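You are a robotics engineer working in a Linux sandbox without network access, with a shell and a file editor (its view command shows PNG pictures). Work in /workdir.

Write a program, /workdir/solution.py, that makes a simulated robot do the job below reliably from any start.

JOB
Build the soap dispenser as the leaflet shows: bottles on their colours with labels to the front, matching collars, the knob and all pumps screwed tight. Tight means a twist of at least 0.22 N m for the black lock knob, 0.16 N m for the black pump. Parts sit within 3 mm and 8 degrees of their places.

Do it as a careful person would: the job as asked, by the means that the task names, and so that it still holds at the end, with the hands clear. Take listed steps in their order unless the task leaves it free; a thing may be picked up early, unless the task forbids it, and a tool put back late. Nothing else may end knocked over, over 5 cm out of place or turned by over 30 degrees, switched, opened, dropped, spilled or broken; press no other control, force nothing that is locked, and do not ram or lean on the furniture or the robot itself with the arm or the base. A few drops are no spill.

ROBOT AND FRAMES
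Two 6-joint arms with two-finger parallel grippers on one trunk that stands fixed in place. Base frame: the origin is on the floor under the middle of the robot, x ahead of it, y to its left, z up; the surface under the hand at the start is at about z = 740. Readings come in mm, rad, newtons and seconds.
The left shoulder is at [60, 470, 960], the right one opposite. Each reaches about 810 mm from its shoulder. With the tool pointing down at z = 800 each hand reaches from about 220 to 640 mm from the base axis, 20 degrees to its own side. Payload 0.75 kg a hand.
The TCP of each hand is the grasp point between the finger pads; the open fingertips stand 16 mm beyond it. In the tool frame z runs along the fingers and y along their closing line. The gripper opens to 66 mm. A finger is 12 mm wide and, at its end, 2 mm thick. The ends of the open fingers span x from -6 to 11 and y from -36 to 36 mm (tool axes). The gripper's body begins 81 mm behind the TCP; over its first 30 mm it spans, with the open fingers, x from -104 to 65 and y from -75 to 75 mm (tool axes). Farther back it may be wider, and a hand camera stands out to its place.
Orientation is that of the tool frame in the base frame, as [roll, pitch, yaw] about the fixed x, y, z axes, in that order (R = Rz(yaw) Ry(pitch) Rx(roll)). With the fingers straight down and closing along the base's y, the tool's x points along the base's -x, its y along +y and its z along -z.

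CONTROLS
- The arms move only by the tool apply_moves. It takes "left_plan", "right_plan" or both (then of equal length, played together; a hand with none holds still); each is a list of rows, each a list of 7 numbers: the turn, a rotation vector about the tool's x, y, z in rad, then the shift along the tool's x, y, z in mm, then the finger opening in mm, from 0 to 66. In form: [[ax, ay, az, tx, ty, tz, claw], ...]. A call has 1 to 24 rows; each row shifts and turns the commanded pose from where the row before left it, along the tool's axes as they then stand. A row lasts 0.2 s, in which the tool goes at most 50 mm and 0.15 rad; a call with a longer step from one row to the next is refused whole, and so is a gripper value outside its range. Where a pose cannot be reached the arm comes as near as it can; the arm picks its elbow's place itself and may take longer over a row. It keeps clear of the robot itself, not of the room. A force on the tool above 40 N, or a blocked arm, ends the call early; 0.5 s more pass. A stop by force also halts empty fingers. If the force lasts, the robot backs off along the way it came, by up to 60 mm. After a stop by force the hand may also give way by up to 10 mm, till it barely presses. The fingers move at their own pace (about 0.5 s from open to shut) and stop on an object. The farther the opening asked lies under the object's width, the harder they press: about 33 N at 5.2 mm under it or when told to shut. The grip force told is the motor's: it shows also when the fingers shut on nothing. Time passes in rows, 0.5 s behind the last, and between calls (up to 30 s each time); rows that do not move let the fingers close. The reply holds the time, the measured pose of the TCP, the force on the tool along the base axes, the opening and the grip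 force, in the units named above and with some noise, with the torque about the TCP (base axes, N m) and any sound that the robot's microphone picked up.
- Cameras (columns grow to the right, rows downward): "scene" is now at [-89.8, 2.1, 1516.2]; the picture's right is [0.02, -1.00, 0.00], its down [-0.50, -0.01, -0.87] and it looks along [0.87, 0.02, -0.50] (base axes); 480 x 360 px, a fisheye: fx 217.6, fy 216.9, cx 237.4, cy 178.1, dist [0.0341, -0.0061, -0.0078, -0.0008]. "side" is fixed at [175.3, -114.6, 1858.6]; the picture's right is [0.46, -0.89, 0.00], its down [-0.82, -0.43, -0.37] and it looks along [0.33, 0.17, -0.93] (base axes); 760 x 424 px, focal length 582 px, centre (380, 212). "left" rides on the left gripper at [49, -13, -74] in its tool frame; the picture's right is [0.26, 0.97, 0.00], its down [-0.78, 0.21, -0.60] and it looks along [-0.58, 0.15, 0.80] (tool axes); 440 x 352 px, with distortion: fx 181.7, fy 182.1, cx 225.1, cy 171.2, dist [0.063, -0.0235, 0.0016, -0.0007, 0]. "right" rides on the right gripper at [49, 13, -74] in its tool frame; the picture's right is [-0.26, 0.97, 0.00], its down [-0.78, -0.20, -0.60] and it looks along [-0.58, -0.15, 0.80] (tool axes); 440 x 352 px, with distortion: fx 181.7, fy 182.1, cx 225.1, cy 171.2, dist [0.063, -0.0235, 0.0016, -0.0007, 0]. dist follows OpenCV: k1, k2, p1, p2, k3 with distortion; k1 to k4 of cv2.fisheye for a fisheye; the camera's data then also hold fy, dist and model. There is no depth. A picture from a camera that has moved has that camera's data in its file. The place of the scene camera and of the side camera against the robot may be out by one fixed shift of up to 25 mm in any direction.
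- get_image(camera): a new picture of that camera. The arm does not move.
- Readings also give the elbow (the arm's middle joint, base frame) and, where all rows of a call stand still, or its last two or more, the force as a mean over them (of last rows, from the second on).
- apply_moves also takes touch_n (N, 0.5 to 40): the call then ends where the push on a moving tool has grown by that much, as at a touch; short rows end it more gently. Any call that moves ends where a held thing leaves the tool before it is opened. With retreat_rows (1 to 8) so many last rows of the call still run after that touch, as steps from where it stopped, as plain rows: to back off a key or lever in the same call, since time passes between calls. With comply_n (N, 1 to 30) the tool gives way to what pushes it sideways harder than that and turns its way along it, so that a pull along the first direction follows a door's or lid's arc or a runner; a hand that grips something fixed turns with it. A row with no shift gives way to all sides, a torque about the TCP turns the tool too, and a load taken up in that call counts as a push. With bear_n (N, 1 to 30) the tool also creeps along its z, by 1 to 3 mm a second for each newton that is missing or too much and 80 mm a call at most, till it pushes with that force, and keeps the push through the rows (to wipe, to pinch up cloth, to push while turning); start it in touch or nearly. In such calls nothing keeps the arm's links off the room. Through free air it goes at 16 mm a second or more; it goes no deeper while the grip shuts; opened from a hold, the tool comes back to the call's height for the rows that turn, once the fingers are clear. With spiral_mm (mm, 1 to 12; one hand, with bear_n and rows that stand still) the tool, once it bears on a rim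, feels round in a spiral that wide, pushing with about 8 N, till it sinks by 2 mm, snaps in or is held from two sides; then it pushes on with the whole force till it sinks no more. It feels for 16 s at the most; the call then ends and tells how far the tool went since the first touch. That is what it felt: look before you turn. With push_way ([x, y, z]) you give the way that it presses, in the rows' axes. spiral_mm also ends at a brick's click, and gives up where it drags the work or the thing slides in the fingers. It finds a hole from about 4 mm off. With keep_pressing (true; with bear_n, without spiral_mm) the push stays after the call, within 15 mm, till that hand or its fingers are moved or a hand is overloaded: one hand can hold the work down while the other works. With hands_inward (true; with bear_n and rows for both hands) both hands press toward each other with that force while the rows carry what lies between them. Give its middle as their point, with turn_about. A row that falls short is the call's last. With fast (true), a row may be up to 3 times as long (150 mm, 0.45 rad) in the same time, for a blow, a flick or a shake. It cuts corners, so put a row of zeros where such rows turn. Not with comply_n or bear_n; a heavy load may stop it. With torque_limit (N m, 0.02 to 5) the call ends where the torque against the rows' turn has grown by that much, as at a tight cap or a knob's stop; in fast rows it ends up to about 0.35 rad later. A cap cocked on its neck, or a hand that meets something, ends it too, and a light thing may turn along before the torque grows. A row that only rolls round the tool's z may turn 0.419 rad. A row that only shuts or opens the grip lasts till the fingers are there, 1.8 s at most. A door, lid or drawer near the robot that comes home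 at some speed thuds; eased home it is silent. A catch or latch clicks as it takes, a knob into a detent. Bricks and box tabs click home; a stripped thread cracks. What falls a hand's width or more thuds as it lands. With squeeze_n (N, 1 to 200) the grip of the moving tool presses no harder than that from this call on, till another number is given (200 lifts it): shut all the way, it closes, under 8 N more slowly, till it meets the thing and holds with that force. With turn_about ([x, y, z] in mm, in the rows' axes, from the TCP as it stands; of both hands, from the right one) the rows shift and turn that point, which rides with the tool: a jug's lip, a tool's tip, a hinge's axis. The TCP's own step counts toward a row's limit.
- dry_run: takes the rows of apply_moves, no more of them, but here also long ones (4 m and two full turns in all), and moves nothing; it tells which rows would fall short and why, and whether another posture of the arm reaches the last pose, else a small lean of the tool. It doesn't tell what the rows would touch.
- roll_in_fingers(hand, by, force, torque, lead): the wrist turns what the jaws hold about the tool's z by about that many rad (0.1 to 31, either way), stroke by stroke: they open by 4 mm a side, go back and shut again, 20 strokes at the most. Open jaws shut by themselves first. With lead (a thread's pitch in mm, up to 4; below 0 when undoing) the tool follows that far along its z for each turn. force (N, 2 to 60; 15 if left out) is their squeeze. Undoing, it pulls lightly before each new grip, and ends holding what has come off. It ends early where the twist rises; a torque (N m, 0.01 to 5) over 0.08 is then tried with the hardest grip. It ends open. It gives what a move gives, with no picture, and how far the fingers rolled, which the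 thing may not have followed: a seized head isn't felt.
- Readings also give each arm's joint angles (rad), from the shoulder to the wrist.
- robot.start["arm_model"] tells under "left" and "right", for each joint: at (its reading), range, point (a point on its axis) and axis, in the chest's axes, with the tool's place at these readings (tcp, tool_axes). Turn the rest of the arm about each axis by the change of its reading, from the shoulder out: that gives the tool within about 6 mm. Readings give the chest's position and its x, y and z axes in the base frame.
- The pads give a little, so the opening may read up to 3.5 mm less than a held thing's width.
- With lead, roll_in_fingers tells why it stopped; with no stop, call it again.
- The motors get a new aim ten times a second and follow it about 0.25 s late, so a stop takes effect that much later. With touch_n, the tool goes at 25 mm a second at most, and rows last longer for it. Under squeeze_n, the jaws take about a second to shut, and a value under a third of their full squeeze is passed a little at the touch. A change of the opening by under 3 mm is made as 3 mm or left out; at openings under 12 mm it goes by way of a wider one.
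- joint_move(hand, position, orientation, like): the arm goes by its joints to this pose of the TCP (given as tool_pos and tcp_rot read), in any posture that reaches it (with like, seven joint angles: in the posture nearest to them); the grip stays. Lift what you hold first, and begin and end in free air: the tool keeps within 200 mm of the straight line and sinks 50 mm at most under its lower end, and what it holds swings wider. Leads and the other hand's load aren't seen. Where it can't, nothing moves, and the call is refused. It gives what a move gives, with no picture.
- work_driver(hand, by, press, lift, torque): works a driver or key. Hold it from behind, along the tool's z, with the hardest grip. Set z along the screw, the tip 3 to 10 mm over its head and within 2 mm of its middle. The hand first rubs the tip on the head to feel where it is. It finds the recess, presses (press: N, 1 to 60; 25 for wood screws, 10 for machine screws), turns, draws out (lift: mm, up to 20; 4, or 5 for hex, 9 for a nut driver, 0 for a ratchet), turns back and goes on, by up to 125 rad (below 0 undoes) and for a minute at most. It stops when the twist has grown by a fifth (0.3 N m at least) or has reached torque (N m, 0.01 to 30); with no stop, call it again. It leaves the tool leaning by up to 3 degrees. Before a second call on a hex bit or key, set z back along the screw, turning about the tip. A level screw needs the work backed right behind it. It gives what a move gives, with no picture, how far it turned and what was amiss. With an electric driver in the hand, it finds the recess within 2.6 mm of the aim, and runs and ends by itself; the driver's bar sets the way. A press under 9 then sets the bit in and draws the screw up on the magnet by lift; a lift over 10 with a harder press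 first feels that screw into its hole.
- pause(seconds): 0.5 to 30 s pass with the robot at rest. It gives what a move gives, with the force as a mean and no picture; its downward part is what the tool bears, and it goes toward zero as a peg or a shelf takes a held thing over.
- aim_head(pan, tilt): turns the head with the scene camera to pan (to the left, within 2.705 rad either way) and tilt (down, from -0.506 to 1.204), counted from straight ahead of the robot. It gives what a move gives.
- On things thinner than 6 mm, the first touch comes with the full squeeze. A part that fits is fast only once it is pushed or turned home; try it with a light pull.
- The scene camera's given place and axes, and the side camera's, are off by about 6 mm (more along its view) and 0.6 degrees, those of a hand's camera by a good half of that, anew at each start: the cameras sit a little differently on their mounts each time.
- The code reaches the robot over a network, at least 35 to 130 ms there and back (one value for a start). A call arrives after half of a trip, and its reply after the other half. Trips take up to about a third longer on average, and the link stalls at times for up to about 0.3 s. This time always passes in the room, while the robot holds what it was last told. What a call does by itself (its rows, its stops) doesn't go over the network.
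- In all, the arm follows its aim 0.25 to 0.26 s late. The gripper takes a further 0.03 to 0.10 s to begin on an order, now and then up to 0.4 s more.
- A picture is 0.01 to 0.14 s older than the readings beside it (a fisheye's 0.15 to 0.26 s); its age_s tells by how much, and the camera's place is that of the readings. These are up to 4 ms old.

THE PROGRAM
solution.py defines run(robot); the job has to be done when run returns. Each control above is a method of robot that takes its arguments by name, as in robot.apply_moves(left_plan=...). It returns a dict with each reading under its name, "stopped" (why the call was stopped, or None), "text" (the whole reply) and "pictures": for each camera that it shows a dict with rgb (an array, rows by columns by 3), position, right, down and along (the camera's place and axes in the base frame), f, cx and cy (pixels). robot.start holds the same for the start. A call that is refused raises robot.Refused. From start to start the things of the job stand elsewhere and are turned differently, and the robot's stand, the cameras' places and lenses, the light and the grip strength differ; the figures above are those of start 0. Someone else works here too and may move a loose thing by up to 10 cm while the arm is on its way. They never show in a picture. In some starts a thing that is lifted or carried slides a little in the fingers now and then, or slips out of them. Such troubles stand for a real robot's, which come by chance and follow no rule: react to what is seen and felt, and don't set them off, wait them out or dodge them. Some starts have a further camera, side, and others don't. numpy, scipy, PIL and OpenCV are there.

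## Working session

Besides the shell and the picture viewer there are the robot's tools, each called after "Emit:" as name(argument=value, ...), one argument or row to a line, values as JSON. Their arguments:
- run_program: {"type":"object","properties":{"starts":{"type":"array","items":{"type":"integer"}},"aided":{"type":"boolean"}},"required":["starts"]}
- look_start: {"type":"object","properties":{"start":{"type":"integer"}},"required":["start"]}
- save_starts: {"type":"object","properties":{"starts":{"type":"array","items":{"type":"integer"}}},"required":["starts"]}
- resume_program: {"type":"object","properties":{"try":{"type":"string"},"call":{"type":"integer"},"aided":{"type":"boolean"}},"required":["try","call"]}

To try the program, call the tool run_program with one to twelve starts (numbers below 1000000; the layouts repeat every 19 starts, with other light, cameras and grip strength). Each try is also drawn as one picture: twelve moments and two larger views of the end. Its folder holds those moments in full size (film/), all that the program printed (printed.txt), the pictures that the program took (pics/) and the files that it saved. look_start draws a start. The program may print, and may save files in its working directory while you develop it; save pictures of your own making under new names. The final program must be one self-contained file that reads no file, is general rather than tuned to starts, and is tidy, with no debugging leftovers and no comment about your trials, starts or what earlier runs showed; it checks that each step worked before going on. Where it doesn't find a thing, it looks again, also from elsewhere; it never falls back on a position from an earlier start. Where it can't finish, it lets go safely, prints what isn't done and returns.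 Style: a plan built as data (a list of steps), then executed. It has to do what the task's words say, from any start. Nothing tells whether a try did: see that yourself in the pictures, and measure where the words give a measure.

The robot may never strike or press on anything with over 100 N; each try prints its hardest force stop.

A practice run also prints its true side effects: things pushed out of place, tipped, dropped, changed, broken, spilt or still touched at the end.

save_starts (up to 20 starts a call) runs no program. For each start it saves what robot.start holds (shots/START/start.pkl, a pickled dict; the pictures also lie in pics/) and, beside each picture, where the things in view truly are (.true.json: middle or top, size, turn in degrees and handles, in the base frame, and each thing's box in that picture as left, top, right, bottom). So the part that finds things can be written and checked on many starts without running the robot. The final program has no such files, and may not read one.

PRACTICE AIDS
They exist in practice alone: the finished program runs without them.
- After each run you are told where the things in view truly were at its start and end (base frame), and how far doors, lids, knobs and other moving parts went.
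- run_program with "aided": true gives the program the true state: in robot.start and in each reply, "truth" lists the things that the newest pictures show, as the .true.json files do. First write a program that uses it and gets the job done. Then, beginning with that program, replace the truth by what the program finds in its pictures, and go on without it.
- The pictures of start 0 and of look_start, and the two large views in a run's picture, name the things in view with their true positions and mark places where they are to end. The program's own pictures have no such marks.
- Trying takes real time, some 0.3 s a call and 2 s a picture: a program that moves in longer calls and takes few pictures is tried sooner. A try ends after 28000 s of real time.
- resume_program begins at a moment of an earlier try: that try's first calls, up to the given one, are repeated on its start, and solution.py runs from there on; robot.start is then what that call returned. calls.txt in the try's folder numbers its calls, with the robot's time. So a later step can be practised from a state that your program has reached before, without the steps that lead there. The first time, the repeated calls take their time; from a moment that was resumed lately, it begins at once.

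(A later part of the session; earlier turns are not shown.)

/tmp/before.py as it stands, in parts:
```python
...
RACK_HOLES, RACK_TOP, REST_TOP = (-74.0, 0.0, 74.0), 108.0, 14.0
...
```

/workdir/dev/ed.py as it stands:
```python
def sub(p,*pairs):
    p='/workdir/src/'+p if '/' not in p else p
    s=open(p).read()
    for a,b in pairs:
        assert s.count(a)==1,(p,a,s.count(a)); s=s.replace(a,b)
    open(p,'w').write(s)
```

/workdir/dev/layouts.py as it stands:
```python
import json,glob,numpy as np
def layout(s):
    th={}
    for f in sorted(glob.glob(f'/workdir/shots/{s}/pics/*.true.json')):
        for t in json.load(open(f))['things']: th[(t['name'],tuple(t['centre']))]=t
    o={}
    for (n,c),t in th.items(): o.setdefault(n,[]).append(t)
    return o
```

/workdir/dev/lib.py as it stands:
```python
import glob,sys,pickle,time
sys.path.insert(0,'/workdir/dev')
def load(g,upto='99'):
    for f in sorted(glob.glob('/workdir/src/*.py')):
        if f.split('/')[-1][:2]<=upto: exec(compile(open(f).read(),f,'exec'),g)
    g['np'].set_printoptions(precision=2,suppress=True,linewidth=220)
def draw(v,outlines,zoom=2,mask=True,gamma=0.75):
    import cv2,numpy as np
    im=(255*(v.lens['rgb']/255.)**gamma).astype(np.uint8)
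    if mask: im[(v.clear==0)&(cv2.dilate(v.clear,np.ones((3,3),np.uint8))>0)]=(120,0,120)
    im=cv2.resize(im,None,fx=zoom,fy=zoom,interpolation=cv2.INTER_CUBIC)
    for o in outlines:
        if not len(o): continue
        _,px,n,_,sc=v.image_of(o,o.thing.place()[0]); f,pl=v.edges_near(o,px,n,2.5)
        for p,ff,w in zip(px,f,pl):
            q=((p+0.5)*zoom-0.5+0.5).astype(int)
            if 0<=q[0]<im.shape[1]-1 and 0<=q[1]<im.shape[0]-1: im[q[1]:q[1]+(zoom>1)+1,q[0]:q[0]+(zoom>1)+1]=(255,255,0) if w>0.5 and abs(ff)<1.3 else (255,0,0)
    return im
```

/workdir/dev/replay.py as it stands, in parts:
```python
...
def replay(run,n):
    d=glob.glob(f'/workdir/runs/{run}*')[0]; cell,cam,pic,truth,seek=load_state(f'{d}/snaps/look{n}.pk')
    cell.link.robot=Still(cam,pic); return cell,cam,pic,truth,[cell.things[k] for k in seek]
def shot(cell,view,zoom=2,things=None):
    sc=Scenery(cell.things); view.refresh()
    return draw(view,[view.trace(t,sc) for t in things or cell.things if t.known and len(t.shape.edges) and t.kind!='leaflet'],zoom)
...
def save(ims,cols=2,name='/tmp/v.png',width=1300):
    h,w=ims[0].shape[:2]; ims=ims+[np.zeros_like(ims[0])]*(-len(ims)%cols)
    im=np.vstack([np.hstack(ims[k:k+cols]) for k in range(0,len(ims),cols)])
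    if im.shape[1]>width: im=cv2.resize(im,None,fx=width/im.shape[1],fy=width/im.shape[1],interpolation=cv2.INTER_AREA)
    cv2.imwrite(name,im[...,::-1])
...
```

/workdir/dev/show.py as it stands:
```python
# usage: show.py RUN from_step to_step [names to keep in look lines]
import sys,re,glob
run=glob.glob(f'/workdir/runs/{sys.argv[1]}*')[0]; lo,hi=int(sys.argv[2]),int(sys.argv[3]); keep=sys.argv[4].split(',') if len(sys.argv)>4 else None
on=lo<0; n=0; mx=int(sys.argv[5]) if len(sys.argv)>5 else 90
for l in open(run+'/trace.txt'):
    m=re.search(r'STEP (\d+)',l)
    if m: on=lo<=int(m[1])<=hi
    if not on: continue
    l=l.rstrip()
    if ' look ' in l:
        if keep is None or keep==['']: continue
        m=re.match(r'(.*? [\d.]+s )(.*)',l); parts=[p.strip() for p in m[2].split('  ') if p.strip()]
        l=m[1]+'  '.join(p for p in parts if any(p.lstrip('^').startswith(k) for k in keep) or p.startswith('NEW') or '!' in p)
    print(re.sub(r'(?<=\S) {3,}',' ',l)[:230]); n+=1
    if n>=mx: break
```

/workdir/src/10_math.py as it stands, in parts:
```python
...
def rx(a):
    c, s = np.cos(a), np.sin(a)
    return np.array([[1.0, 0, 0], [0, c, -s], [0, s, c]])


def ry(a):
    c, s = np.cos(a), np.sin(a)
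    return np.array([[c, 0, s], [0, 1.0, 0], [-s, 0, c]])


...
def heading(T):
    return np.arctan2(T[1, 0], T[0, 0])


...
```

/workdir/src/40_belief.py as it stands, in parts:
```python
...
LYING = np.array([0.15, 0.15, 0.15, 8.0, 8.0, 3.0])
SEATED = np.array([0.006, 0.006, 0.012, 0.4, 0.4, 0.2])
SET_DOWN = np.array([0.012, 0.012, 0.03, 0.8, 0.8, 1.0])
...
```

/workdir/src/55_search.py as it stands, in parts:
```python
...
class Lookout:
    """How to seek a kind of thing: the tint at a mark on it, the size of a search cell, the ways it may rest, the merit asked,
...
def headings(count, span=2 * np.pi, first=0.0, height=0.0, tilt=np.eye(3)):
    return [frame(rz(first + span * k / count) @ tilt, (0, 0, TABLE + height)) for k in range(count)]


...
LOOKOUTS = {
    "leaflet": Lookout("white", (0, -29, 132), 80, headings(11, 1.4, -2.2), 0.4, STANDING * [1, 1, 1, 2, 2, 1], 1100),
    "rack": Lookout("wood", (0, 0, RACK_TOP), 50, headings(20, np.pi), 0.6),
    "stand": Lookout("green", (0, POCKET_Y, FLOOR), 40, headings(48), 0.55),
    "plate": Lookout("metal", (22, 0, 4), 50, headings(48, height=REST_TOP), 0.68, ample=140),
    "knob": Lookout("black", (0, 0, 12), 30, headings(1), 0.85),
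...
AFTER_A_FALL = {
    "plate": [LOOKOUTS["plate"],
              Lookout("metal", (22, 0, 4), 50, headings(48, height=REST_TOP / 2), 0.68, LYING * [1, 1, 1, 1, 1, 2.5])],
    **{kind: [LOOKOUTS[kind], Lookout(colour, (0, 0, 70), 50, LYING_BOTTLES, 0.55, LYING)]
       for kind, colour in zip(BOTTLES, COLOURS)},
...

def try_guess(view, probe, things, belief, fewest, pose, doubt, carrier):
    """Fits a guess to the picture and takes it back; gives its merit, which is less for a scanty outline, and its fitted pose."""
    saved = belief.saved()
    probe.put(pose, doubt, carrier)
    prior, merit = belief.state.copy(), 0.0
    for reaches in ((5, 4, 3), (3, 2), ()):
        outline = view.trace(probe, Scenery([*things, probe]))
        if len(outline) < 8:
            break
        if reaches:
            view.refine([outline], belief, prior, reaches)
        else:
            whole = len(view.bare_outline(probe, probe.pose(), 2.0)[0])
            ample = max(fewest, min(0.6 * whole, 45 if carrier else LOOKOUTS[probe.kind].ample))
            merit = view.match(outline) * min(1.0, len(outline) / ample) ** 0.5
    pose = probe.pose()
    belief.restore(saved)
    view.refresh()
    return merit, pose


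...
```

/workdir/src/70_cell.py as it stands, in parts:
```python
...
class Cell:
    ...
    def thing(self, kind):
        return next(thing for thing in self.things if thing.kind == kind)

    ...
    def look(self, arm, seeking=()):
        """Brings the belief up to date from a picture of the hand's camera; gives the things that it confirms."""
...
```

```bash
cd /workdir; grep -n "TROUBLE\|STEP" runs/037_start304/trace.txt | cut -c1-120; python3 dev/show.py 037_start304 13 14 pump,stan 200 | cut -c1-190 | grep -v " dip " | head -120
```

```text
12:#28 t103 STEP -1
21:#38 t124 STEP 0 stand the orange bottle on its colour
52:#85 t188 STEP 1 stand the green bottle on its colour
82:#125 t236 STEP 2 stand the blue bottle on its colour
101:#147 t260 STEP 3 lay the lock plate over the necks
134:#191 t313 STEP 4 set the lock knob on the post
138:#196 t326  TROUBLE the knob is not as it was seen
194:#262 t410 STEP 5 screw the lock knob tight
260:#358 t545 STEP 6 put the orange collar on its bottle
291:#405 t610 STEP 7 put the green collar on its bottle
316:#438 t653 STEP 8 put the blue collar on its bottle
335:#462 t681 STEP 9 set a pump into the blue bottle
386:#522 t761 STEP 10 screw the pump of the blue bottle tight
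414:#562 t823 STEP 11 set a pump into the green bottle
449:#604 t878 STEP 12 screw the pump of the green bottle tight
552:#774 t1111 STEP 13 set a pump into the orange bottle
557:#786 t1132  TROUBLE the fingers missed the pump
602:#849 t1211 STEP 14 screw the pump of the orange bottle tight
606:#857 t1222  TROUBLE the fingers did not get round the pump
611:#868 t1234  TROUBLE the fingers did not get round the pump
622:#893 t1265  TROUBLE the fingers did not get round the pump
#774 t1111 STEP 13 set a pump into the orange bottle
#774 t1111  plan pump right h1 cost 8.7 lean 1.30
#778 t1124 look r take 0.1s pump 0.86/117
#780 t1126 look r take 0.1s pump 0.84/124
#786 t1132 settle [6] False off 5.5 11mrad z 5.7 q3 0.66
#786 t1132  TROUBLE the fingers missed the pump
#788 t1134 grip [1] 48 -> 48.4 F(-9,1,1) grip 0.0
#789 t1135  plan pump right h2 cost 7.5 lean 1.57 via [ 380. -200.]
#791 t1140 look r take 0.4s pump 0.59/91
#793 t1143 look r take 0.1s pump 0.72/101
#799 t1148 settle [6] False off 0.8 12mrad z -0.1 q3 1.42
#800 t1149 grip [1] 0 -> 12.7 F(-2,0,3) grip 21.9
#802 t1152 look r take 0.6s ^pump 0.61/49
#802 t1152  plan pump right h2 cost 4.1 lean 1.58 via [ 380. -200.]
#805 t1162 look r put 0.5s ^pump 0.58/51
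#808 t1166 look r put 0.5s ^pump 0.57/52
#810 t1169 grip [1] 26 -> 25.8 F(1,-0,0) grip 0.1
#812 t1171 look r put>confirm 0.1s pump 0.74/93
#812 t1171 put [10] off (-0.2,0.9,-1.7) turn (0.1,-3.5,0.0)
#812 t1171  plan pump right h1 cost 1.0 lean 1.00
#814 t1173 look r take 0.1s stan 0.89/36  pump 0.98/117
#816 t1176 look r take 0.2s pump 0.65/131
#818 t1178 settle [2] True off 0.7 12mrad z 0.8 q3 1.56
#819 t1178 grip [1] 0 -> 32.1 F(0,-0,0) grip 21.7
#821 t1181 look r take 0.2s stan 0.76/34  ^pump 0.91/101
#821 t1181  plan pump right h1 cost 0.0 lean 1.02
#824 t1188 look r put 0.1s ^pump 0.98/67
#826 t1190 look r put>look_from_behind 0.2s pump 0.96/29  ^pump 0.96/70
#829 t1194 settle [2] True off 0.6 9mrad z 8.3 q3 1.20
#830 t1194 look r put>aim 0.1s ^pump 0.98/67
#830 t1194 settle [0] True off 0.8 8mrad z 8.7 q3 1.20
#832 t1196 lower [2] True (-0.4,-0.1,-10.5) F(-4,-6,-0) w 32.1
#833 t1198 settle [1] True off 1.2 10mrad z 8.6 q3 1.30
#834 t1198 look r put>aim 0.2s pump 0.82/66  ^pump 0.96/66
#835 t1199 settle [1] True off 1.6 7mrad z 5.8 q3 1.30
#837 t1201 lower [2] True (-0.1,-0.7,-7.6) F(-3,-4,1) w 32.1
#838 t1202 settle [1] True off 1.7 9mrad z 8.6 q3 1.32
#839 t1202 look r put>aim 0.2s pump 0.93/83  ^pump 0.92/68
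#841 t1204 settle [2] True off 0.6 7mrad z 7.6 q3 1.32
#843 t1206 lower [2] True (0.2,0.2,-6.2) F(-0,0,2) w 32.1
#845 t1207 look r put 0.2s pump 0.87/45  ^pump 0.88/72
#847 t1209 grip [1] 48 -> 48.0 F(-1,-1,1) grip 0.1
#849 t1211 look r put>confirm 0.2s pump 0.84/74  pump 0.93/84  pump 1.00/9
#849 t1211 put [28] off (-0.5,0.5,-0.5) turn (0.1,0.1,0.0)
#849 t1211 STEP 14 screw the pump of the orange bottle tight
#849 t1211  strokes right lean 0.21 span 5.6
#851 t1216 look r tighten 0.3s stan 0.56/60  pump 0.87/66  pump 0.99/79  pump 0.90/60
#857 t1222 settle [6] False off 3.2 22mrad z 9.2 q3 0.53
#857 t1222  TROUBLE the fingers did not get round the pump
#859 t1224 grip [1] 66.0 -> 65.9 F(-9,-8,-2) grip 0.0
#860 t1225  strokes right lean 0.21 span 5.6
#862 t1227 look r tighten 0.3s stan 0.21/58  pump 0.85/65  pump 0.98/79  pump 0.94/59
#868 t1234 settle [6] False off 2.6 28mrad z 8.1 q3 0.52
#868 t1234  TROUBLE the fingers did not get round the pump
#870 t1235 grip [1] 66.0 -> 65.9 F(-2,-2,0) grip 0.0
#871 t1237  strokes right lean 0.21 span 5.6
#873 t1238 look r tighten 0.3s stan 0.26/53  pump 0.84/65  pump 0.98/79  pump 0.98/59
#879 t1245 settle [6] False off 2.8 3mrad z 1.7 q3 0.61
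#880 t1246 grip [1] 0 -> 22.1 F(10,9,0) grip 22.0
#882 t1250 on [1] True 3.52 made 3.51 twist -0.03 lead 18 w 22.7 slant 0.07 F(-1,-3,-1) M(-0.14,0.04,0.01)
#884 t1253 grip [1] 66.0 -> 65.9 F(-2,-2,-1) grip 0.0
#886 t1258 on [1] True -5.59 made -5.58 twist 0.06 lead -0 w 65.9 slant -0.09 F(8,6,-0) M(-0.06,0.05,-0.06)
#887 t1258 look r tighten 0.3s stan 0.31/65  pump 0.89/78  pump 0.77/64  pump 0.92/88
#893 t1265 settle [6] False off 2.6 21mrad z 11.6 q3 0.56
#893 t1265  TROUBLE the fingers did not get round the pump
#895 t1267 grip [1] 66.0 -> 65.9 F(-2,-1,0) grip 0.1
#896 t1268  strokes right lean 0.21 span 5.6
#898 t1270 look r tighten 0.3s stan 0.08/69  pump 0.89/83  pump 0.91/66  pump 0.90/73
#904 t1277 settle [6] False off 3.0 3mrad z 3.1 q3 0.63
#905 t1278 grip [1] 0 -> 21.8 F(-2,-2,-0) grip 22.0
#907 t1283 >> tighten>on stopped in row 13 (right hand): the held thing left the tool; the commanded pose is now the measured one
#907 t1283 on [1] False 5.60 made 4.14 twist 0.01 lead 0 w 0.0 slant 0.23 F(-8,-7,-3) M(0.02,-0.17,-0.05)
#909 t1286 grip [1] 66.0 -> 65.9 F(5,6,1) grip 0.0
#914 t1296  SPOUT turned 40.0
#914 t1296 look r tighten 0.3s stan 0.33/26  pump 0.91/85  pump 0.69/62  pump 0.93/89
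#915 t1298 settle [1] True off 0.6 3mrad z -1.4 q3 0.67
#916 t1299 grip [1] 0 -> 21.0 F(0,1,3) grip 21.9
#917 t1303 on [1] True 4.34 made 4.34 twist 0.05 lead 10 w 19.9 slant 0.20 F(7,5,1) M(-0.31,0.16,0.03)
#918 t1305 on [1] True 0.50 made 4.84 twist 0.05 lead 9 w 19.7 slant 0.17 F(3,1,-0) M(-0.11,-0.06,0.04)
#919 t1307 on [1] True 0.50 made 5.34 twist 0.05 lead 1 w 19.3 slant 0.11 F(-3,-4,1) M(0.14,-0.17,0.05)
#921 t1310 grip [1] 66.0 -> 65.9 F(-5,-5,-1) grip 0.0
#925 t1318 look r tighten 0.3s stan 0.13/25  pump 0.87/64  pump 0.94/79  pump 0.95/56
#929 t1322 settle [4] True off 0.3 3mrad z 2.8 q3 0.65
#930 t1324 grip [1] 0 -> 22.3 F(5,5,2) grip 22.3
#931 t1326 on [1] True 0.50 made 0.49 twist 0.02 lead 11 w 21.7 slant -0.08 F(-7,-6,0) M(-0.08,-0.07,0.02)
#932 t1328 on [1] True 0.50 made 0.99 twist 0.06 lead 10 w 21.4 slant 0.03 F(-0,-2,0) M(-0.13,-0.29,0.06)
#933 t1331 on [1] True 0.50 made 1.49 twist 0.04 lead 12 w 21.6 slant 0.12 F(-3,-4,1) M(-0.18,-0.25,0.05)
#934 t1333 on [1] True 0.50 made 1.99 twist 0.04 lead 14 w 21.7 slant 0.18 F(-8,-8,-0) M(-0.05,-0.16,0.06)
#935 t1336 on [1] True 0.50 made 2.49 twist 0.02 lead 13 w 21.8 slant 0.20 F(-4,-4,0) M(-0.01,-0.20,0.03)
#936 t1338 on [1] True 0.50 made 2.99 twist 0.02 lead 11 w 21.7 slant 0.17 F(1,0,-1) M(0.13,-0.25,0.02)
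#937 t1340 on [1] True 0.50 made 3.49 twist 0.06 lead 11 w 21.6 slant 0.10 F(-7,-8,-1) M(0.02,-0.24,0.07)
#938 t1342 on [1] True 0.23 made 3.71 twist 0.08 lead 16 w 21.3 slant 0.06 F(-4,-4,1) M(-0.29,-0.04,0.08)
#940 t1345 grip [1] 66.0 -> 65.8 F(-7,-5,-2) grip 0.0
#942 t1350 on [1] True -5.59 made -5.59 twist -0.01 lead -6 w 65.8 slant -0.09 F(0,-0,-0) M(-0.02,-0.04,-0.01)
#943 t1350 look r tighten 0.3s stan 0.08/69  pump 0.92/83  pump 0.92/66  pump 0.96/70
#945 t1353 settle [2] True off 0.2 5mrad z -2.7 q3 0.68
#946 t1354 grip [1] 0 -> 21.7 F(2,3,1) grip 21.5
#947 t1358 on [1] True 0.50 made 0.49 twist 0.05 lead 16 w 22.1 slant -0.16 F(6,5,0) M(-0.56,0.14,0.04)
#948 t1360 on [1] True 0.50 made 1.00 twist 0.04 lead 14 w 22.5 slant -0.20 F(2,0,-2) M(-0.40,0.27,0.04)
#949 t1362 on [1] True 0.50 made 1.50 twist 0.07 lead 12 w 22.5 slant -0.20 F(9,7,-0) M(-0.23,0.29,0.06)
#950 t1366 on [1] True 0.50 made 1.99 twist 0.03 lead 14 w 22.1 slant -0.14 F(7,4,-0) M(-0.20,0.25,0.02)
#951 t1369 on [1] True 0.50 made 2.50 twist 0.04 lead 11 w 21.7 slant -0.06 F(2,1,0) M(-0.12,0.00,0.04)
#952 t1372 on [1] True 0.50 made 2.98 twist 0.10 lead 24 w 21.6 slant 0.05 F(-1,-1,-0) M(-0.21,-0.28,0.10)
#953 t1374 on [1] True 0.50 made 3.48 twist 0.14 lead 29 w 21.8 slant 0.13 F(1,2,0) M(-0.41,-0.08,0.14)
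#954 t1377 on [1] True 0.50 made 3.97 twist 0.28 lead 39 w 22.3 slant 0.19 F(4,2,-0) M(-0.07,-0.12,0.27)
#955 t1378 on [1] True 0.03 made 4.00 twist 0.26 lead 41 w 22.3 slant 0.20 F(-2,-3,0) M(-0.06,-0.05,0.26)
#956 t1379 on [1] True 0.03 made 4.04 twist 0.24 lead 33 w 22.3 slant 0.20 F(6,5,-0) M(-0.22,0.12,0.23)
#957 t1380 on [1] True 0.03 made 4.07 twist 0.19 lead 32 w 22.3 slant 0.20 F(-1,-3,-0) M(-0.15,-0.18,0.19)
#958 t1380 on [1] True 0.03 made 4.10 twist 0.26 lead 32 w 22.4 slant 0.20 F(11,7,3) M(-0.31,0.26,0.24)
#959 t1381 on [1] True 0.03 made 4.13 twist 0.23 lead 34 w 22.4 slant 0.20 F(0,-1,-1) M(0.04,-0.11,0.23)
#960 t1382 on [1] True 0.03 made 4.15 twist 0.30 lead 34 w 22.4 slant 0.20 F(4,3,-0) M(-0.21,0.06,0.29)
#962 t1384 grip [1] 66.0 -> 65.9 F(0,1,-3) grip 0.1
#964 t1386  SPOUT turned 25.0
#964 t1386 look r tighten 0.3s stan 0.46/40  pump 0.84/54  pump 0.67/72
#964 t1386  turned [np.float64(15.28), np.float64(20.89), np.float64(12.96), np.float64(37.53)]
#965 t1391 END
```

```bash
cd /workdir; cat dev/calls.py; python3 dev/calls.py 037_start304 851 868 | cut -c1-200;  python3 dev/show.py 037_start304 12 12 pump 200 | cut -c1-150 | grep -v " dip \|grip .1. 66\|on .1. True 0.50" | head -70
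```

```text
# usage: calls.py RUN lo hi : read pose, force per call
import sys,glob,pickle,numpy as np
run=glob.glob(f'/workdir/runs/{sys.argv[1]}*')[0]
for n,c,w,a,r in pickle.load(open(run+'/calls.pk','rb')):
    if int(sys.argv[2])<=n<=int(sys.argv[3]) and c=='apply_moves':
        s='left' if 'left_plan' in a else 'right'; rows=np.array(a[s+'_plan'])
        print(n,w,s[0],len(rows),'pos',np.round(r[s+'_tool_pos'],1),'rot',np.round(r[s+'_tcp_rot'],3),'F',np.round(r[s+'_wrist_force']).astype(int),'M',r[s+'_moment'],'w',r[s+'_grip_width'],r['stopped'] or '')
852 tighten>settle r 5 pos [516.3 -71.1 917.2] rot [-3.039  0.143 -1.714] F [0 1 2] M [-0.14, 0.07, -0.01] w 65.9 
853 tighten>settle r 1 pos [516.2 -72.  921.9] rot [-3.044  0.138 -1.715] F [-9 -9 -2] M [0.11, -0.09, -0.02] w 65.9 
854 tighten>settle r 1 pos [517.5 -71.3 926.8] rot [-3.042  0.143 -1.73 ] F [-10 -10  -3] M [0.13, -0.05, 0.04] w 65.9 
855 tighten>settle r 3 pos [518.2 -70.6 920.2] rot [-3.037  0.147 -1.723] F [13 12  0] M [-0.06, 0.12, -0.02] w 65.9 
856 tighten>settle r 1 pos [518.1 -71.3 920.5] rot [-3.042  0.134 -1.716] F [-9 -8 -2] M [0.09, -0.02, -0.02] w 65.9 
857 tighten>settle r 1 pos [517.9 -70.7 923.6] rot [-3.049  0.133 -1.718] F [-3 -3  0] M [-0.02, -0.08, -0.02] w 65.9 
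858 recover>recover>let_go r 1 pos [521.2 -68.1 939.2] rot [-3.03   0.152 -1.714] F [-10  -9  -2] M [0.1, -0.08, 0.0] w 65.9 
859 recover>recover>let_go>grip r 1 pos [521.2 -68.1 939.2] rot [-3.03   0.152 -1.714] F [-9 -8 -2] M [0.11, -0.11, -0.01] w 65.9 
860 recover>recover>let_go r 5 pos [510.8 -78.1 983.3] rot [-3.032  0.147 -1.714] F [ 3  4 -4] M [0.14, -0.05, -0.02] w 65.9 
861 tighten>travel r 4 pos [510.8 -77.3 956.4] rot [-3.044  0.136 -1.716] F [8 7 0] M [0.02, -0.08, -0.04] w 65.9 
863 tighten>settle r 5 pos [518.4 -71.4 928.5] rot [-3.027  0.154 -1.718] F [-1  2  2] M [-0.05, 0.11, 0.03] w 65.9 
864 tighten>settle r 3 pos [518.6 -70.7 926.4] rot [-3.028  0.154 -1.725] F [-7 -6  0] M [0.02, -0.1, 0.01] w 65.9 
865 tighten>settle r 3 pos [517.8 -70.6 920.7] rot [-3.037  0.148 -1.717] F [8 7 1] M [-0.08, 0.11, -0.03] w 65.9 
866 tighten>settle r 1 pos [517.1 -70.8 925.3] rot [-3.042  0.143 -1.723] F [-11  -9  -2] M [0.11, -0.08, -0.01] w 65.9 
867 tighten>settle r 1 pos [517.1 -70.9 925.1] rot [-3.048  0.138 -1.724] F [-10  -9  -2] M [0.1, -0.07, 0.0] w 65.9 
868 tighten>settle r 1 pos [517.8 -71.5 922.2] rot [-3.052  0.126 -1.726] F [-7 -6 -1] M [0.12, -0.02, -0.02] w 65.9 
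#604 t878 STEP 12 screw the pump of the green bottle tight
#604 t878  strokes left lean 0.36 span 1.9
#608 t889 look l tighten 0.3s pump 0.92/81  pump 0.97/50
#614 t895 settle [6] False off 1.5 4mrad z -0.4 q3 0.60
#615 t896 grip [1] 0 -> 21.6 F(-2,2,0) grip 22.4
#617 t899 on [1] True 0.88 made 0.86 twist 0.08 lead -19 w 21.8 slant 0.28 F(2,-2,4) M(-0.15,0.12,0.07)
#621 t904 on [1] True -1.88 made -1.89 twist 0.06 lead 1 w 65.9 slant -0.28 F(12,-11,2) M(0.14,0.05,0.00)
#622 t904 look l tighten 0.3s pump 0.98/81
#623 t906 settle [1] True off 0.4 1mrad z 2.0 q3 0.63
#624 t907 grip [1] 0 -> 22.5 F(-14,13,1) grip 21.8
#626 t910 on [1] True 1.90 made 1.88 twist 0.05 lead -21 w 22.5 slant 0.29 F(-3,2,-1) M(-0.08,0.23,0.06)
#630 t916 on [1] True -1.43 made -1.43 twist 0.00 lead 9 w 65.5 slant -0.17 F(5,-4,-0) M(0.05,0.09,0.00)
#631 t916 look l tighten 0.4s pump 0.94/85  pump 1.00/21  pump 0.92/72
#635 t920 settle [4] True off 0.9 6mrad z 0.5 q3 0.63
#636 t921 grip [1] 0 -> 22.4 F(12,-11,-0) grip 21.6
#638 t924 on [1] True 1.44 made 1.43 twist 0.04 lead -15 w 22.7 slant 0.29 F(-3,0,1) M(-0.06,0.34,0.04)
#642 t929 on [1] True -1.89 made -1.89 twist -0.03 lead 7 w 65.9 slant -0.29 F(4,-4,1) M(0.12,-0.01,-0.05)
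#643 t929 look l tighten 0.3s pump 0.97/74  pump 0.93/14
#645 t932 settle [2] True off 0.5 9mrad z 1.9 q3 0.59
#646 t933 grip [1] 0 -> 22.5 F(-6,6,-0) grip 22.3
#648 t936 on [1] True 1.90 made 1.89 twist 0.05 lead -12 w 22.5 slant 0.28 F(2,-2,3) M(-0.09,0.18,0.05)
#652 t941 on [1] True -1.39 made -1.39 twist 0.03 lead 5 w 65.7 slant -0.15 F(-6,5,-2) M(-0.13,-0.04,0.03)
#653 t941 look l tighten 0.3s pump 0.94/77  pump 0.97/24  pump 0.94/71
#655 t944 settle [2] True off 0.7 5mrad z -2.6 q3 0.60
#656 t945 grip [1] 0 -> 21.7 F(-6,4,0) grip 21.6
#658 t948 on [1] True 1.40 made 1.38 twist 0.03 lead -25 w 20.9 slant 0.26 F(-6,4,0) M(-0.08,0.51,0.02)
#662 t953 on [1] True -1.88 made -1.88 twist 0.04 lead 7 w 65.8 slant -0.26 F(-3,2,-1) M(-0.09,-0.13,0.02)
#663 t953 look l tighten 0.3s pump 0.99/80  pump 1.00/9
#669 t963 settle [6] True off 0.3 2mrad z -2.0 q3 0.63
#670 t964 grip [1] 0 -> 21.6 F(-11,11,-1) grip 22.1
#671 t966 on [1] True 0.42 made 0.41 twist 0.01 lead -16 w 21.0 slant 0.27 F(12,-10,7) M(-0.03,0.46,0.00)
#675 t971 on [1] True -1.89 made -1.88 twist -0.02 lead 3 w 65.9 slant -0.26 F(1,-1,-2) M(0.08,0.00,-0.03)
#676 t971  SPOUT turned 20.0
#676 t971 look l tighten 0.3s pump 0.75/81  pump 1.00/8
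#679 t979 settle [3] True off 0.5 4mrad z 2.2 q3 0.65
#680 t980 grip [1] 0 -> 22.4 F(6,-6,0) grip 21.3
#681 t981 on [1] True 0.32 made 0.30 twist -0.03 lead -20 w 22.5 slant 0.28 F(-6,5,-2) M(-0.16,0.27,-0.01)
#685 t987 on [1] True -1.88 made -1.88 twist 0.02 lead 3 w 65.5 slant -0.28 F(7,-7,2) M(0.02,0.08,-0.01)
#686 t987 look l tighten 0.3s pump 0.98/81  pump 1.00/12
#687 t989 settle [1] True off 0.4 2mrad z -0.1 q3 0.63
#688 t990 grip [1] 0 -> 22.5 F(-9,8,-0) grip 22.0
#689 t992 on [1] True 1.90 made 1.88 twist 0.02 lead -21 w 22.4 slant 0.28 F(2,-3,1) M(-0.09,0.30,0.01)
#693 t997 on [1] True -1.49 made -1.48 twist 0.04 lead 7 w 65.5 slant -0.20 F(11,-10,2) M(0.15,0.06,0.03)
#694 t997 look l tighten 0.3s pump 0.94/84  pump 0.88/17  pump 0.90/62
#697 t1000 settle [3] True off 0.5 7mrad z -2.6 q3 0.61
#698 t1001 grip [1] 0 -> 22.4 F(0,0,-1) grip 22.0
#699 t1003 on [1] True 1.53 made 1.51 twist 0.05 lead -23 w 21.8 slant 0.27 F(-0,0,-1) M(-0.14,0.31,0.05)
#703 t1008 on [1] True -1.88 made -1.88 twist 0.01 lead 4 w 65.7 slant -0.28 F(-4,5,-3) M(-0.09,-0.17,0.02)
#704 t1008 look l tighten 0.3s pump 0.96/72  pump 0.92/13
#705 t1010 settle [1] True off 0.8 2mrad z 0.1 q3 0.63
#706 t1011 grip [1] 0 -> 22.5 F(-8,8,1) grip 22.0
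#707 t1012 on [1] True 0.83 made 0.82 twist 0.07 lead -16 w 21.6 slant -0.05 F(-2,2,-2) M(-0.28,-0.01,0.07)
#710 t1018 on [1] True 0.07 made 1.90 twist 0.06 lead -10 w 21.8 slant 0.28 F(4,-5,0) M(-0.14,0.15,0.05)
#714 t1023 on [1] True -1.40 made -1.40 twist 0.01 lead -0 w 65.7 slant -0.15 F(0,-2,-2) M(-0.07,-0.01,-0.01)
#715 t1023 look l tighten 0.3s pump 0.92/79  pump 0.59/12  pump 0.94/67
#717 t1026 settle [2] True off 0.6 5mrad z -0.6 q3 0.63
#718 t1027 grip [1] 0 -> 22.1 F(5,-5,3) grip 22.2
#721 t1036 on [1] True 0.37 made 1.36 twist 0.04 lead -18 w 21.1 slant 0.28 F(5,-4,1) M(0.17,0.34,0.04)
#725 t1041 on [1] True -1.89 made -1.89 twist 0.01 lead 2 w 65.9 slant -0.28 F(-0,0,-1) M(0.01,0.03,0.01)
#726 t1041 look l tighten 0.2s pump 0.95/80  pump 1.00/11
#730 t1050 settle [4] True off 1.2 2mrad z 1.0 q3 0.62
#731 t1051 grip [1] 0 -> 22.4 F(4,-4,-1) grip 21.5
#732 t1054 on [1] True 0.30 made 0.29 twist 0.07 lead -18 w 22.7 slant 0.28 F(1,-2,0) M(-0.14,0.05,0.06)
#736 t1059 on [1] True -1.89 made -1.89 twist 0.01 lead 2 w 65.9 slant -0.28 F(-5,3,-3) M(-0.08,-0.17,0.01)
#737 t1059 look l tighten 0.3s pump 0.96/82  pump 1.00/8
#743 t1070 settle [6] True off 1.1 7mrad z -2.0 q3 0.65
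#744 t1071 grip [1] 0 -> 22.7 F(13,-12,1) grip 21.9
#745 t1073 on [1] True 0.21 made 0.20 twist 0.01 lead -15 w 22.5 slant 0.28 F(5,-5,-0) M(0.04,0.45,0.00)
#749 t1079 on [1] True -1.89 made -1.89 twist 0.02 lead -0 w 65.9 slant -0.27 F(7,-7,1) M(0.15,0.04,0.00)
#750 t1079 look l tighten 0.2s pump 0.98/81
```

```bash
cd /workdir; grep -n -B9 -A6 "TROUBLE" runs/037_start322/trace.txt | cut -c1-170; echo; python3 dev/show.py 037_start318 3 3 plat,stan 200 | cut -c1-150 | head -70
```

```text
543-#815 t1140   look r tighten 0.2s  grbo 0.00/13  blbo 0.00/26  stan 0.03/25  plat 0.69/84  grco 0.83/23  blco 0.83/32  pump 0.97/70  pump 0.93/71  knob 0.94/50
544-#817 t1142     settle [2] True off 1.0 7mrad z -0.4 q3 0.60
545-#818 t1144     grip [1] 0 -> 21.9 F(10,9,4) grip 27.4
546-#819 t1145     on [1] True 1.37 made 1.36 twist 0.03 lead 15 w 21.7 slant 0.29 F(1,-0,-0) M(-0.26,-0.04,0.03)
547-#821 t1148     grip [1] 66.0 -> 65.9 F(-7,-8,-1) grip 0.0
548-#823 t1151     on [1] True -1.89 made -1.88 twist 0.05 lead -10 w 65.9 slant -0.28 F(11,10,2) M(-0.05,0.14,0.03)
549-#824 t1151   look r tighten 0.2s  plat 0.72/74  grco 0.86/31  blco 0.83/31  pump 0.97/71  pump 0.94/85  knob 1.00/21
550-#829 t1161     settle [5] True off 0.6 5mrad z 0.6 q3 0.59
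551-#830 t1163     grip [1] 0 -> 44.5 F(7,8,-1) grip 28.4
552:#830 t1163  TROUBLE the fingers missed the pump
553-#832 t1165     grip [1] 66.0 -> 65.9 F(-3,-3,-2) grip 0.0
554-#833 t1166  strokes right lean 0.36 span 1.9
555-#835 t1168   look r tighten 0.3s  rack 0.98/56  orbo 0.88/57  grbo 0.73/13  blbo 0.87/38  stan 0.52/47  plat 0.71/105  orco 0.90/39  grco 0.87/29  blco 0.90/31  pump 
556-#838 t1172     settle [3] True off 1.0 5mrad z 0.0 q3 0.60
557-#839 t1173     grip [1] 0 -> 44.5 F(9,10,2) grip 27.9
558:#839 t1173  TROUBLE the fingers missed the pump
559-#841 t1175     grip [1] 66.0 -> 65.9 F(-2,-1,-1) grip 0.0
560-#842 t1177  strokes right lean 0.36 span 1.9
561-#844 t1178  SPOUT turned 30.0
562-#844 t1178   look r tighten 0.2s  rack 1.00/49  orbo 0.90/64  grbo 0.85/12  blbo 0.86/38  stan 0.57/47  plat 0.71/102  orco 0.95/40  grco 0.89/29  blco 0.87/31  pump 
563-#847 t1186     settle [3] True off 0.9 2mrad z -1.3 q3 0.60
564-#848 t1188     grip [1] 0 -> 22.4 F(-11,-8,-1) grip 27.6

#118 t223 STEP 3 lay the lock plate over the necks
#118 t223  plan plate right h0 cost 2.0 lean 0.55
#122 t234 look r take 0.4s stan 0.74/60  plat 0.72/252
#124 t237 look r take 0.6s stan 0.74/60  plat 0.57/151
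#127 t240 settle [3] True off 0.9 5mrad z -0.4 q3 1.41
#128 t241 grip [1] 0 -> 31.5 F(2,4,1) grip 19.7
#130 t242 look r take 0.2s stan 0.66/41  ^plat 0.69/93
#130 t242  plan plate right h0 cost 0.8 lean 0.55
#132 t246 look r put 0.3s ^plat 0.84/106
#134 t248 settle [2] True off 0.4 6mrad z 8.3 q3 0.77
#135 t248 look r put>aim 0.3s ^plat 0.79/111
#135 t248 settle [0] True off 0.3 6mrad z 8.1 q3 0.77
#136 t249 dip True (0.6,0.1,2.1) asked 2.5 Fz -0.1
#137 t250 dip False (0.8,-0.5,-3.6) asked -8.0 Fz 2.8
#137 t250 lower [2] True (0.8,-0.5,-3.6) F(1,0,3) w 31.5
#138 t251 dip True (0.3,0.5,3.5) asked 2.5 Fz -0.2
#139 t252 dip False (-0.5,0.4,-2.9) asked -8.0 Fz 4.4
#139 t252 lower [2] True (-0.5,0.4,-2.9) F(-6,-6,4) w 31.7
#142 t255 look r put 1.1s ^plat 0.64/66
#142 t255  TROUBLE the plate does not go all the way down
#144 t258 look r recover>recover 0.2s ^plat 0.86/85
#146 t260 look r recover>recover 0.3s ^plat 0.88/82
#146 t260  plan plate right h0 cost 1.5 lean 0.85
#148 t262 look r put 0.5s ^plat 0.63/88
#150 t264 look r put>look_from_behind 0.7s ^plat 0.60/84
#152 t267 settle [1] True off 0.4 8mrad z 7.7 q3 1.11
#153 t267 look r put>aim 0.2s ^plat 0.67/84
#153 t267 settle [0] True off 0.4 7mrad z 7.7 q3 1.11
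#154 t268 dip True (0.5,0.4,2.5) asked 2.5 Fz 0.7
#155 t270 dip False (1.1,1.0,0.8) asked -8.0 Fz 6.4
#156 t270 dip True (1.4,1.2,4.0) asked 5.8 Fz -5.6
#157 t272 dip False (-0.2,-0.1,-1.9) asked -7.2 Fz 4.7
#158 t273 dip True (-0.7,0.0,2.7) asked 3.1 Fz -5.5
#159 t275 dip False (0.7,1.0,-1.9) asked -9.9 Fz 6.9
#160 t276 dip True (0.8,1.0,2.3) asked 3.1 Fz -6.4
#161 t277 dip False (0.8,2.7,0.6) asked -9.9 Fz 8.0
#162 t278 dip True (0.8,3.0,2.2) asked 3.1 Fz -4.5
#163 t280 dip False (-0.7,1.7,0.5) asked -9.9 Fz 7.7
#164 t281 dip True (-0.4,1.9,1.4) asked 3.1 Fz -5.3
#165 t282 dip False (2.8,0.2,-0.0) asked -9.9 Fz 7.8
#166 t283 dip True (3.2,0.5,4.9) asked 3.1 Fz -4.7
#167 t285 dip False (-0.2,3.4,0.4) asked -9.9 Fz 8.6
#168 t286 dip True (-0.4,3.8,0.2) asked 3.1 Fz -5.1
#169 t287 dip False (-0.4,2.0,0.6) asked -9.9 Fz 8.5
#170 t288 dip True (-0.2,2.2,0.9) asked 3.1 Fz -5.6
#171 t290 dip False (4.1,3.5,0.5) asked -9.9 Fz 7.7
#172 t290 dip True (3.9,3.5,0.7) asked 3.1 Fz -4.6
#173 t292 dip False (1.3,1.9,0.9) asked -9.9 Fz 8.5
#174 t293 dip True (1.7,2.5,4.2) asked 3.1 Fz -4.1
#175 t294 dip False (2.3,0.0,1.1) asked -9.9 Fz 8.3
#176 t295 dip True (2.4,0.5,1.0) asked 3.1 Fz -5.0
#177 t297 dip False (2.3,4.5,1.1) asked -9.9 Fz 10.7
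#178 t298 dip True (2.1,5.2,2.6) asked 3.1 Fz -4.6
#179 t299 dip False (1.3,1.9,2.4) asked -9.9 Fz 9.4
#180 t300 dip True (0.9,1.9,2.6) asked 3.1 Fz -4.9
#181 t302 dip False (3.7,1.4,1.1) asked -9.9 Fz 10.1
#182 t302 dip True (3.5,1.6,2.4) asked 3.1 Fz -4.9
#183 t304 dip False (-0.0,4.4,2.5) asked -9.9 Fz 9.0
#184 t305 dip True (-0.4,3.5,3.6) asked 3.1 Fz -4.8
#185 t307 dip False (1.0,3.5,2.5) asked -9.9 Fz 9.0
#186 t308 dip True (0.9,3.8,2.4) asked 3.1 Fz -0.1
#187 t310 dip False (4.6,5.0,2.4) asked -9.9 Fz 9.5
#188 t310 dip True (4.0,4.5,2.6) asked 3.1 Fz -5.9
#189 t312 dip False (-0.3,2.2,2.4) asked -9.9 Fz 9.8
#189 t312 lower [36] False (-0.3,2.2,2.4) F(-2,-3,10) w 31.4
#191 t314 settle [1] True off 0.6 3mrad z 7.9 q3 1.10
#192 t314 look r put>aim 0.6s ^plat 0.63/85
#193 t316 settle [1] True off 1.5 11mrad z 9.3 q3 1.08
#194 t316 look r put>aim 0.2s ^plat 0.68/86
#195 t317 settle [1] True off 0.5 8mrad z 8.7 q3 1.07
```

```bash
cd /workdir; ls runs | wc -l; grep -H "left the tool" runs/0[23]*/trace.txt | grep -v "tighten>on" | cut -c1-110
```

```text
124
runs/026_start10/trace.txt:#224 t394    >> take stopped in row 10 (right hand): the held thing left the tool; 
runs/031_start76/trace.txt:#698 t1103    >> put>aim>settle stopped in row 4 (right hand): the held thing left 
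runs/032_start76/trace.txt:#182 t304    >> put>travel stopped in row 4 (left hand): the held thing left the to
runs/032_start93/trace.txt:#1768 t1762    >> put>aim>settle heard: thud | stops so far: 2, the hardest at 50 N
runs/032_start94/trace.txt:#616 t923    >> put>aim>settle stopped in row 6 (right hand): the held thing left t
runs/032_start94/trace.txt:#872 t1311    >> tighten>let_go stopped in row 1 (right hand): the held thing left 
runs/034_start112/trace.txt:#1450 t1768    >> put>dip stopped in row 3 (right hand): the held thing left the t
runs/037_start316/trace.txt:#131 t252    >> put>travel stopped in row 5 (right hand): the held thing left the 
```

```bash
cd /workdir; cat dev/fake.py | head -80; cat dev/allfake.sh
```

```text
# kinematic check of planning and step logic on the true layouts, without physics or pictures
import os; os.environ['OMP_NUM_THREADS']=os.environ['OPENBLAS_NUM_THREADS']='1'
from lib import *; load(globals(),'99')
from layouts import layout
NAMES={'dispenser stand':'stand','orange shampoo bottle':'orange bottle','green conditioner bottle':'green bottle','blue shower gel bottle':'blue bottle','lock plate':'plate','black lock knob':'knob','black pump':'pump','oak plate rest':'rest','oak pump rack':'rack'}
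def true_pose(t):
    k=NAMES.get(t['name'],t['name']); R=rz(np.radians(t['yaw'])); c=np.array(t['centre'],float)
    off={'plate':[0,21.5,2],'pump':[0,-9,-25]}.get(k,[0,0,t['size'][2]/2])
    return k,frame(R,c-R@off)
class Fake:
    class Refused(Exception): pass
    def __init__(s,n):
        s.start=pickle.load(open(f'/workdir/shots/{n}/start.pkl','rb')); s.r=dict(s.start); s.t=0; s.calls=0; s.pics=0; s.cell=None; s.plan=0; s.room=9
    def aim_head(s,**k): return s.r
    def joint_move(s,**k): return s.r
    def apply_moves(s,left_plan=None,right_plan=None,**o):
        side='left' if left_plan else 'right'; rows=left_plan or right_plan; r=s.r=dict(s.r); a=s.cell.arms[side]; T=a.command.copy()
        assert len(rows)<=24; told=False
        for row in rows:
            roll=norm(np.array(row[3:6]))<1e-9 and norm(np.array(row[:2]))<1e-9
            assert norm(np.array(row[3:6]))<=50 and norm(np.array(row[:3]))<=(0.419 if roll else 0.15),row
            T=T@nudge(np.array(row[:6])); q=joints_for(side,T); room=np.minimum(q-JOINT_LOW,JOINT_HIGH-q)
            if room.min()<-0.02 and not told:
                told=True; import traceback; print('    LIMIT',side,q,[f.name for f in traceback.extract_stack()[4:-3]])
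        s.t+=0.2*len(rows)+0.6; s.calls+=1
        r[side+'_tool_pos']=T[:3,3]; r[side+'_tcp_rot']=Rotation.from_matrix(T[:3,:3]).as_euler('xyz'); r['text']=''; r['stopped']=None
        r[side+'_grip_width']=rows[-1][6] or s.width; r[side+'_wrist_force']=[0,0,0]
        r[side+'_moment']=[0,0,0]
        return r
def world(n):
    out=[]
    for name,ts in layout(n).items():
        for t in ts:
            k,T=true_pose(t)
            if k in SHAPES: out.append((k,T,t))
    return out
WORLD=pickle.load(open('/workdir/dev/worlds.pkl','rb')) if os.path.exists('/workdir/dev/worlds.pkl') else {}
def one(n,verbose=True):
    rb=Fake(n); cell=Cell(rb); rb.cell=cell; cell.belief.state[:]=0
    for a in cell.arms.values(): a.slide*=0
    Arm.learn_friction=lambda s,b:None
    for k,T,inrack in sorted(WORLD[n],key=lambda e:e[0]!='rack'):
        t=next(t for t in cell.things if t.kind==k and not t.known); t.put(T,STANDING,cell.thing('rack') if inrack else None)
        t.sightings=2
        if k in LABELLED: t.shape=LABELLED[k]
    def look(arm,seeking=()): rb.pics+=1; rb.t+=0.15; return cell.things
    cell.look=look; cell.look_over=lambda:None
    g=globals(); log=[]
    def pm(cell,thing,seats,*a):
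        t=time.time(); m=PM(cell,thing,seats,*a)
        if m.cost==np.inf or len(a)==2 and a[1]: log.append(f"({m.cost:.1f})"); return m
        rb.width=m.handling.width
        if not isinstance(thing.carrier,Calibration):
            lean=np.arccos(-m.grasp[2,2])*np.sign(-m.grasp[2,0])
            log.append(f"{thing.kind[:2]}{thing.kind.split()[-1][:2] if ' ' in thing.kind else ''}:{m.arm.side[0].upper()}{m.cost:.1f}/{lean:.1f}{'h'+str(CARRYING[thing.kind].index(m.handling)) if m.handling is not CARRYING[thing.kind][0] else ''}{('*R' if m.seats.carrier else '*') if m.seats is not seats else ''}")
        rb.plan=max(getattr(rb,'plan',0),time.time()-t)
        return m
    def ps(cell,thing,opening):
        o=PS(cell,thing,opening); log.append(f"[{o[0].side[0].upper()} lean {norm(o[1]):.2f} span {o[3]-o[2]:.1f}]"); rb.width=THREADS[thing.kind].width
        Stroke.twist=lambda s:max(0,thing.turned+s.made()-THREADS[thing.kind].turn)*2
        return o
    g['plan_move'],g['plan_strokes'],g['Cell']=pm,ps,lambda robot:cell
    try: run(rb)
    finally: g['plan_move'],g['plan_strokes'],g['Cell']=PM,PS,CELL
    print(n,' '.join(log),f'| t {rb.t:.0f} calls {rb.calls} pics {rb.pics} plan {rb.plan:.1f}s',flush=True)
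PM,PS,CELL=plan_move,plan_strokes,Cell
if __name__=='__main__':
    for n in eval(sys.argv[1]): one(n)
cd /workdir/dev; timeout 400 python3 fake.py "${1:-list(range(19))}[::2]" > /tmp/a.txt 2>&1 & timeout 400 python3 fake.py "${1:-list(range(19))}[1::2]" > /tmp/b.txt 2>&1; wait; cat /tmp/a.txt /tmp/b.txt | grep -a -v "is built" | uniq -c | sed 's/Not done.*//; s/^ *1 //' | cut -c1-420
```

```bash
cd /workdir; cp -r src /tmp/src_037; cd dev; cat ed.py; cat > /tmp/e_plate.py <<'EOF'
import sys; sys.path.insert(0,'/workdir/dev')
from replay import *
import replay as R
g=R.__dict__
TG=g['try_guess']; log=[]
def tg(view,probe,things,belief,fewest,pose,doubt,carrier):
    m,f=TG(view,probe,things,belief,fewest,pose,doubt,carrier)
    if probe.kind=='plate': log.append((m,pose,f,carrier))
    return m,f
g['try_guess']=tg
ims=[]
for a in sys.argv[1:]:
    run,n=a.split(':'); log.clear()
    cell,cam,pic,truth,seek=replay(run,int(n)); cell.thing('plate').known=False
    arm=cell.arms[cam]; keep={}; O=g['observe']
    def ob(view,things,belief): keep['view']=view; return O(view,things,belief)
    g['observe']=ob; t=time.time(); cell.look(arm,[cell.thing('plate')]); g['observe']=O
    print(a,f'{time.time()-t:.0f}s', 'FOUND' if cell.thing('plate').known else '-')
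    for m,pose,f,c in sorted(log,key=lambda e:-e[0])[:3]:
        print('   ',np.round(pose[:3,3]),round(np.degrees(heading(pose))),np.round(pose[:2,2],2),'->',round(m,2),np.round(f[:3,3]),round(np.degrees(heading(f))),'tilt',np.round(f[:2,2],2), c and c.kind)
    ims.append(shot(cell,keep['view']))
save(ims,2)
EOF
python3 - <<'EOF'
from ed import sub
sub('55_search.py',('''    "plate": [LOOKOUTS["plate"],
              Lookout("metal", (22, 0, 4), 50, headings(48, height=REST_TOP / 2), 0.68, LYING * [1, 1, 1, 1, 1, 2.5])],
''','''    "plate": [LOOKOUTS["plate"], Lookout("metal", (22, 0, 4), 50, headings(48), 0.68),
              *(Lookout("metal", (22, 0, 4), 50, headings(48, height=height, tilt=tilt), 0.68, PROPPED) for height, tilt in
                ((13, rx(-0.19)), (7, rx(0.25)), (10, ry(0.08)), (10, ry(-0.08))))],
'''))
sub('40_belief.py',('SEATED =','PROPPED = np.array([0.1, 0.1, 0.15, 8.0, 8.0, 3.0])\nSEATED ='))
EOF
python3 /tmp/e_plate.py 037_start316:137 037_start316:139 037_start316:142 037_start316:148 037_start316:154 037_start316:156
```

```text
def sub(p,*pairs):
    p='/workdir/src/'+p if '/' not in p else p
    s=open(p).read()
    for a,b in pairs:
        assert s.count(a)==1,(p,a,s.count(a)); s=s.replace(a,b)
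    open(p,'w').write(s)
037_start316:137 22s FOUND
    [344.  53. 750.] -90 [-0.   -0.08] -> 0.7 [346.  57. 750.] -93 tilt [0.15 0.  ] None
    [353.  59. 740.] -98 [0. 0.] -> 0.55 [350.  61. 740.] -93 tilt [ 0. -0.] None
    [347.  47. 754.] -98 [0. 0.] -> 0.43 [344.  51. 754.] -95 tilt [ 0. -0.] None
037_start316:139 22s FOUND
    [346.  59. 753.] -98 [ 0.19 -0.02] -> 0.77 [346.  57. 752.] -94 tilt [ 0.21 -0.01] None
    [178. 391. 740.] -98 [0. 0.] -> 0.54 [174. 399. 740.] -93 tilt [-0.  0.] None
    [347.  53. 750.] -98 [-0.01 -0.08] -> 0.53 [346.  53. 753.] -95 tilt [ 0.13 -0.06] None
037_start316:142 22s FOUND
    [ 555. -247.  753.] -105 [ 0.18 -0.05] -> 0.97 [ 559. -248.  755.] -107 tilt [ 0.25 -0.13] None
    [ 533. -317.  753.] -112 [ 0.17 -0.07] -> 0.95 [ 531. -316.  752.] -113 tilt [ 0.25 -0.14] None
    [ 517. -349.  753.] -120 [ 0.16 -0.09] -> 0.82 [ 516. -347.  752.] -119 tilt [ 0.25 -0.14] None
037_start316:148 22s FOUND
    [659. 627. 753.] -8 [0.02 0.19] -> 1.0 [659. 629. 754.] -6 tilt [0.01 0.33] None
    [609. 624. 753.] 0 [0.   0.19] -> 1.0 [609. 628. 754.] 0 tilt [0.01 0.33] None
    [603. 627. 753.] -8 [0.02 0.19] -> 0.99 [603. 630. 754.] -7 tilt [0.01 0.33] None
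037_start316:154 23s FOUND
    [498. 628. 753.] -8 [0.02 0.19] -> 1.0 [498. 634. 755.] -6 tilt [0.01 0.35] None
    [498. 631. 753.] -15 [0.05 0.18] -> 1.0 [498. 635. 754.] -12 tilt [0.   0.35] None
    [504. 625. 753.] 0 [0.   0.19] -> 1.0 [504. 632. 755.] 0 tilt [0.01 0.35] None
037_start316:156 24s FOUND
    [409. 659. 747.] 172 [0.03 0.25] -> 0.99 [409. 657. 746.] 173 tilt [0.01 0.3 ] None
    [390. 659. 747.] 172 [0.03 0.25] -> 0.99 [390. 657. 746.] 173 tilt [0.01 0.3 ] None
    [410. 655. 747.] 180 [0.   0.25] -> 0.99 [409. 655. 747.] 180 tilt [0.01 0.3 ] None
```

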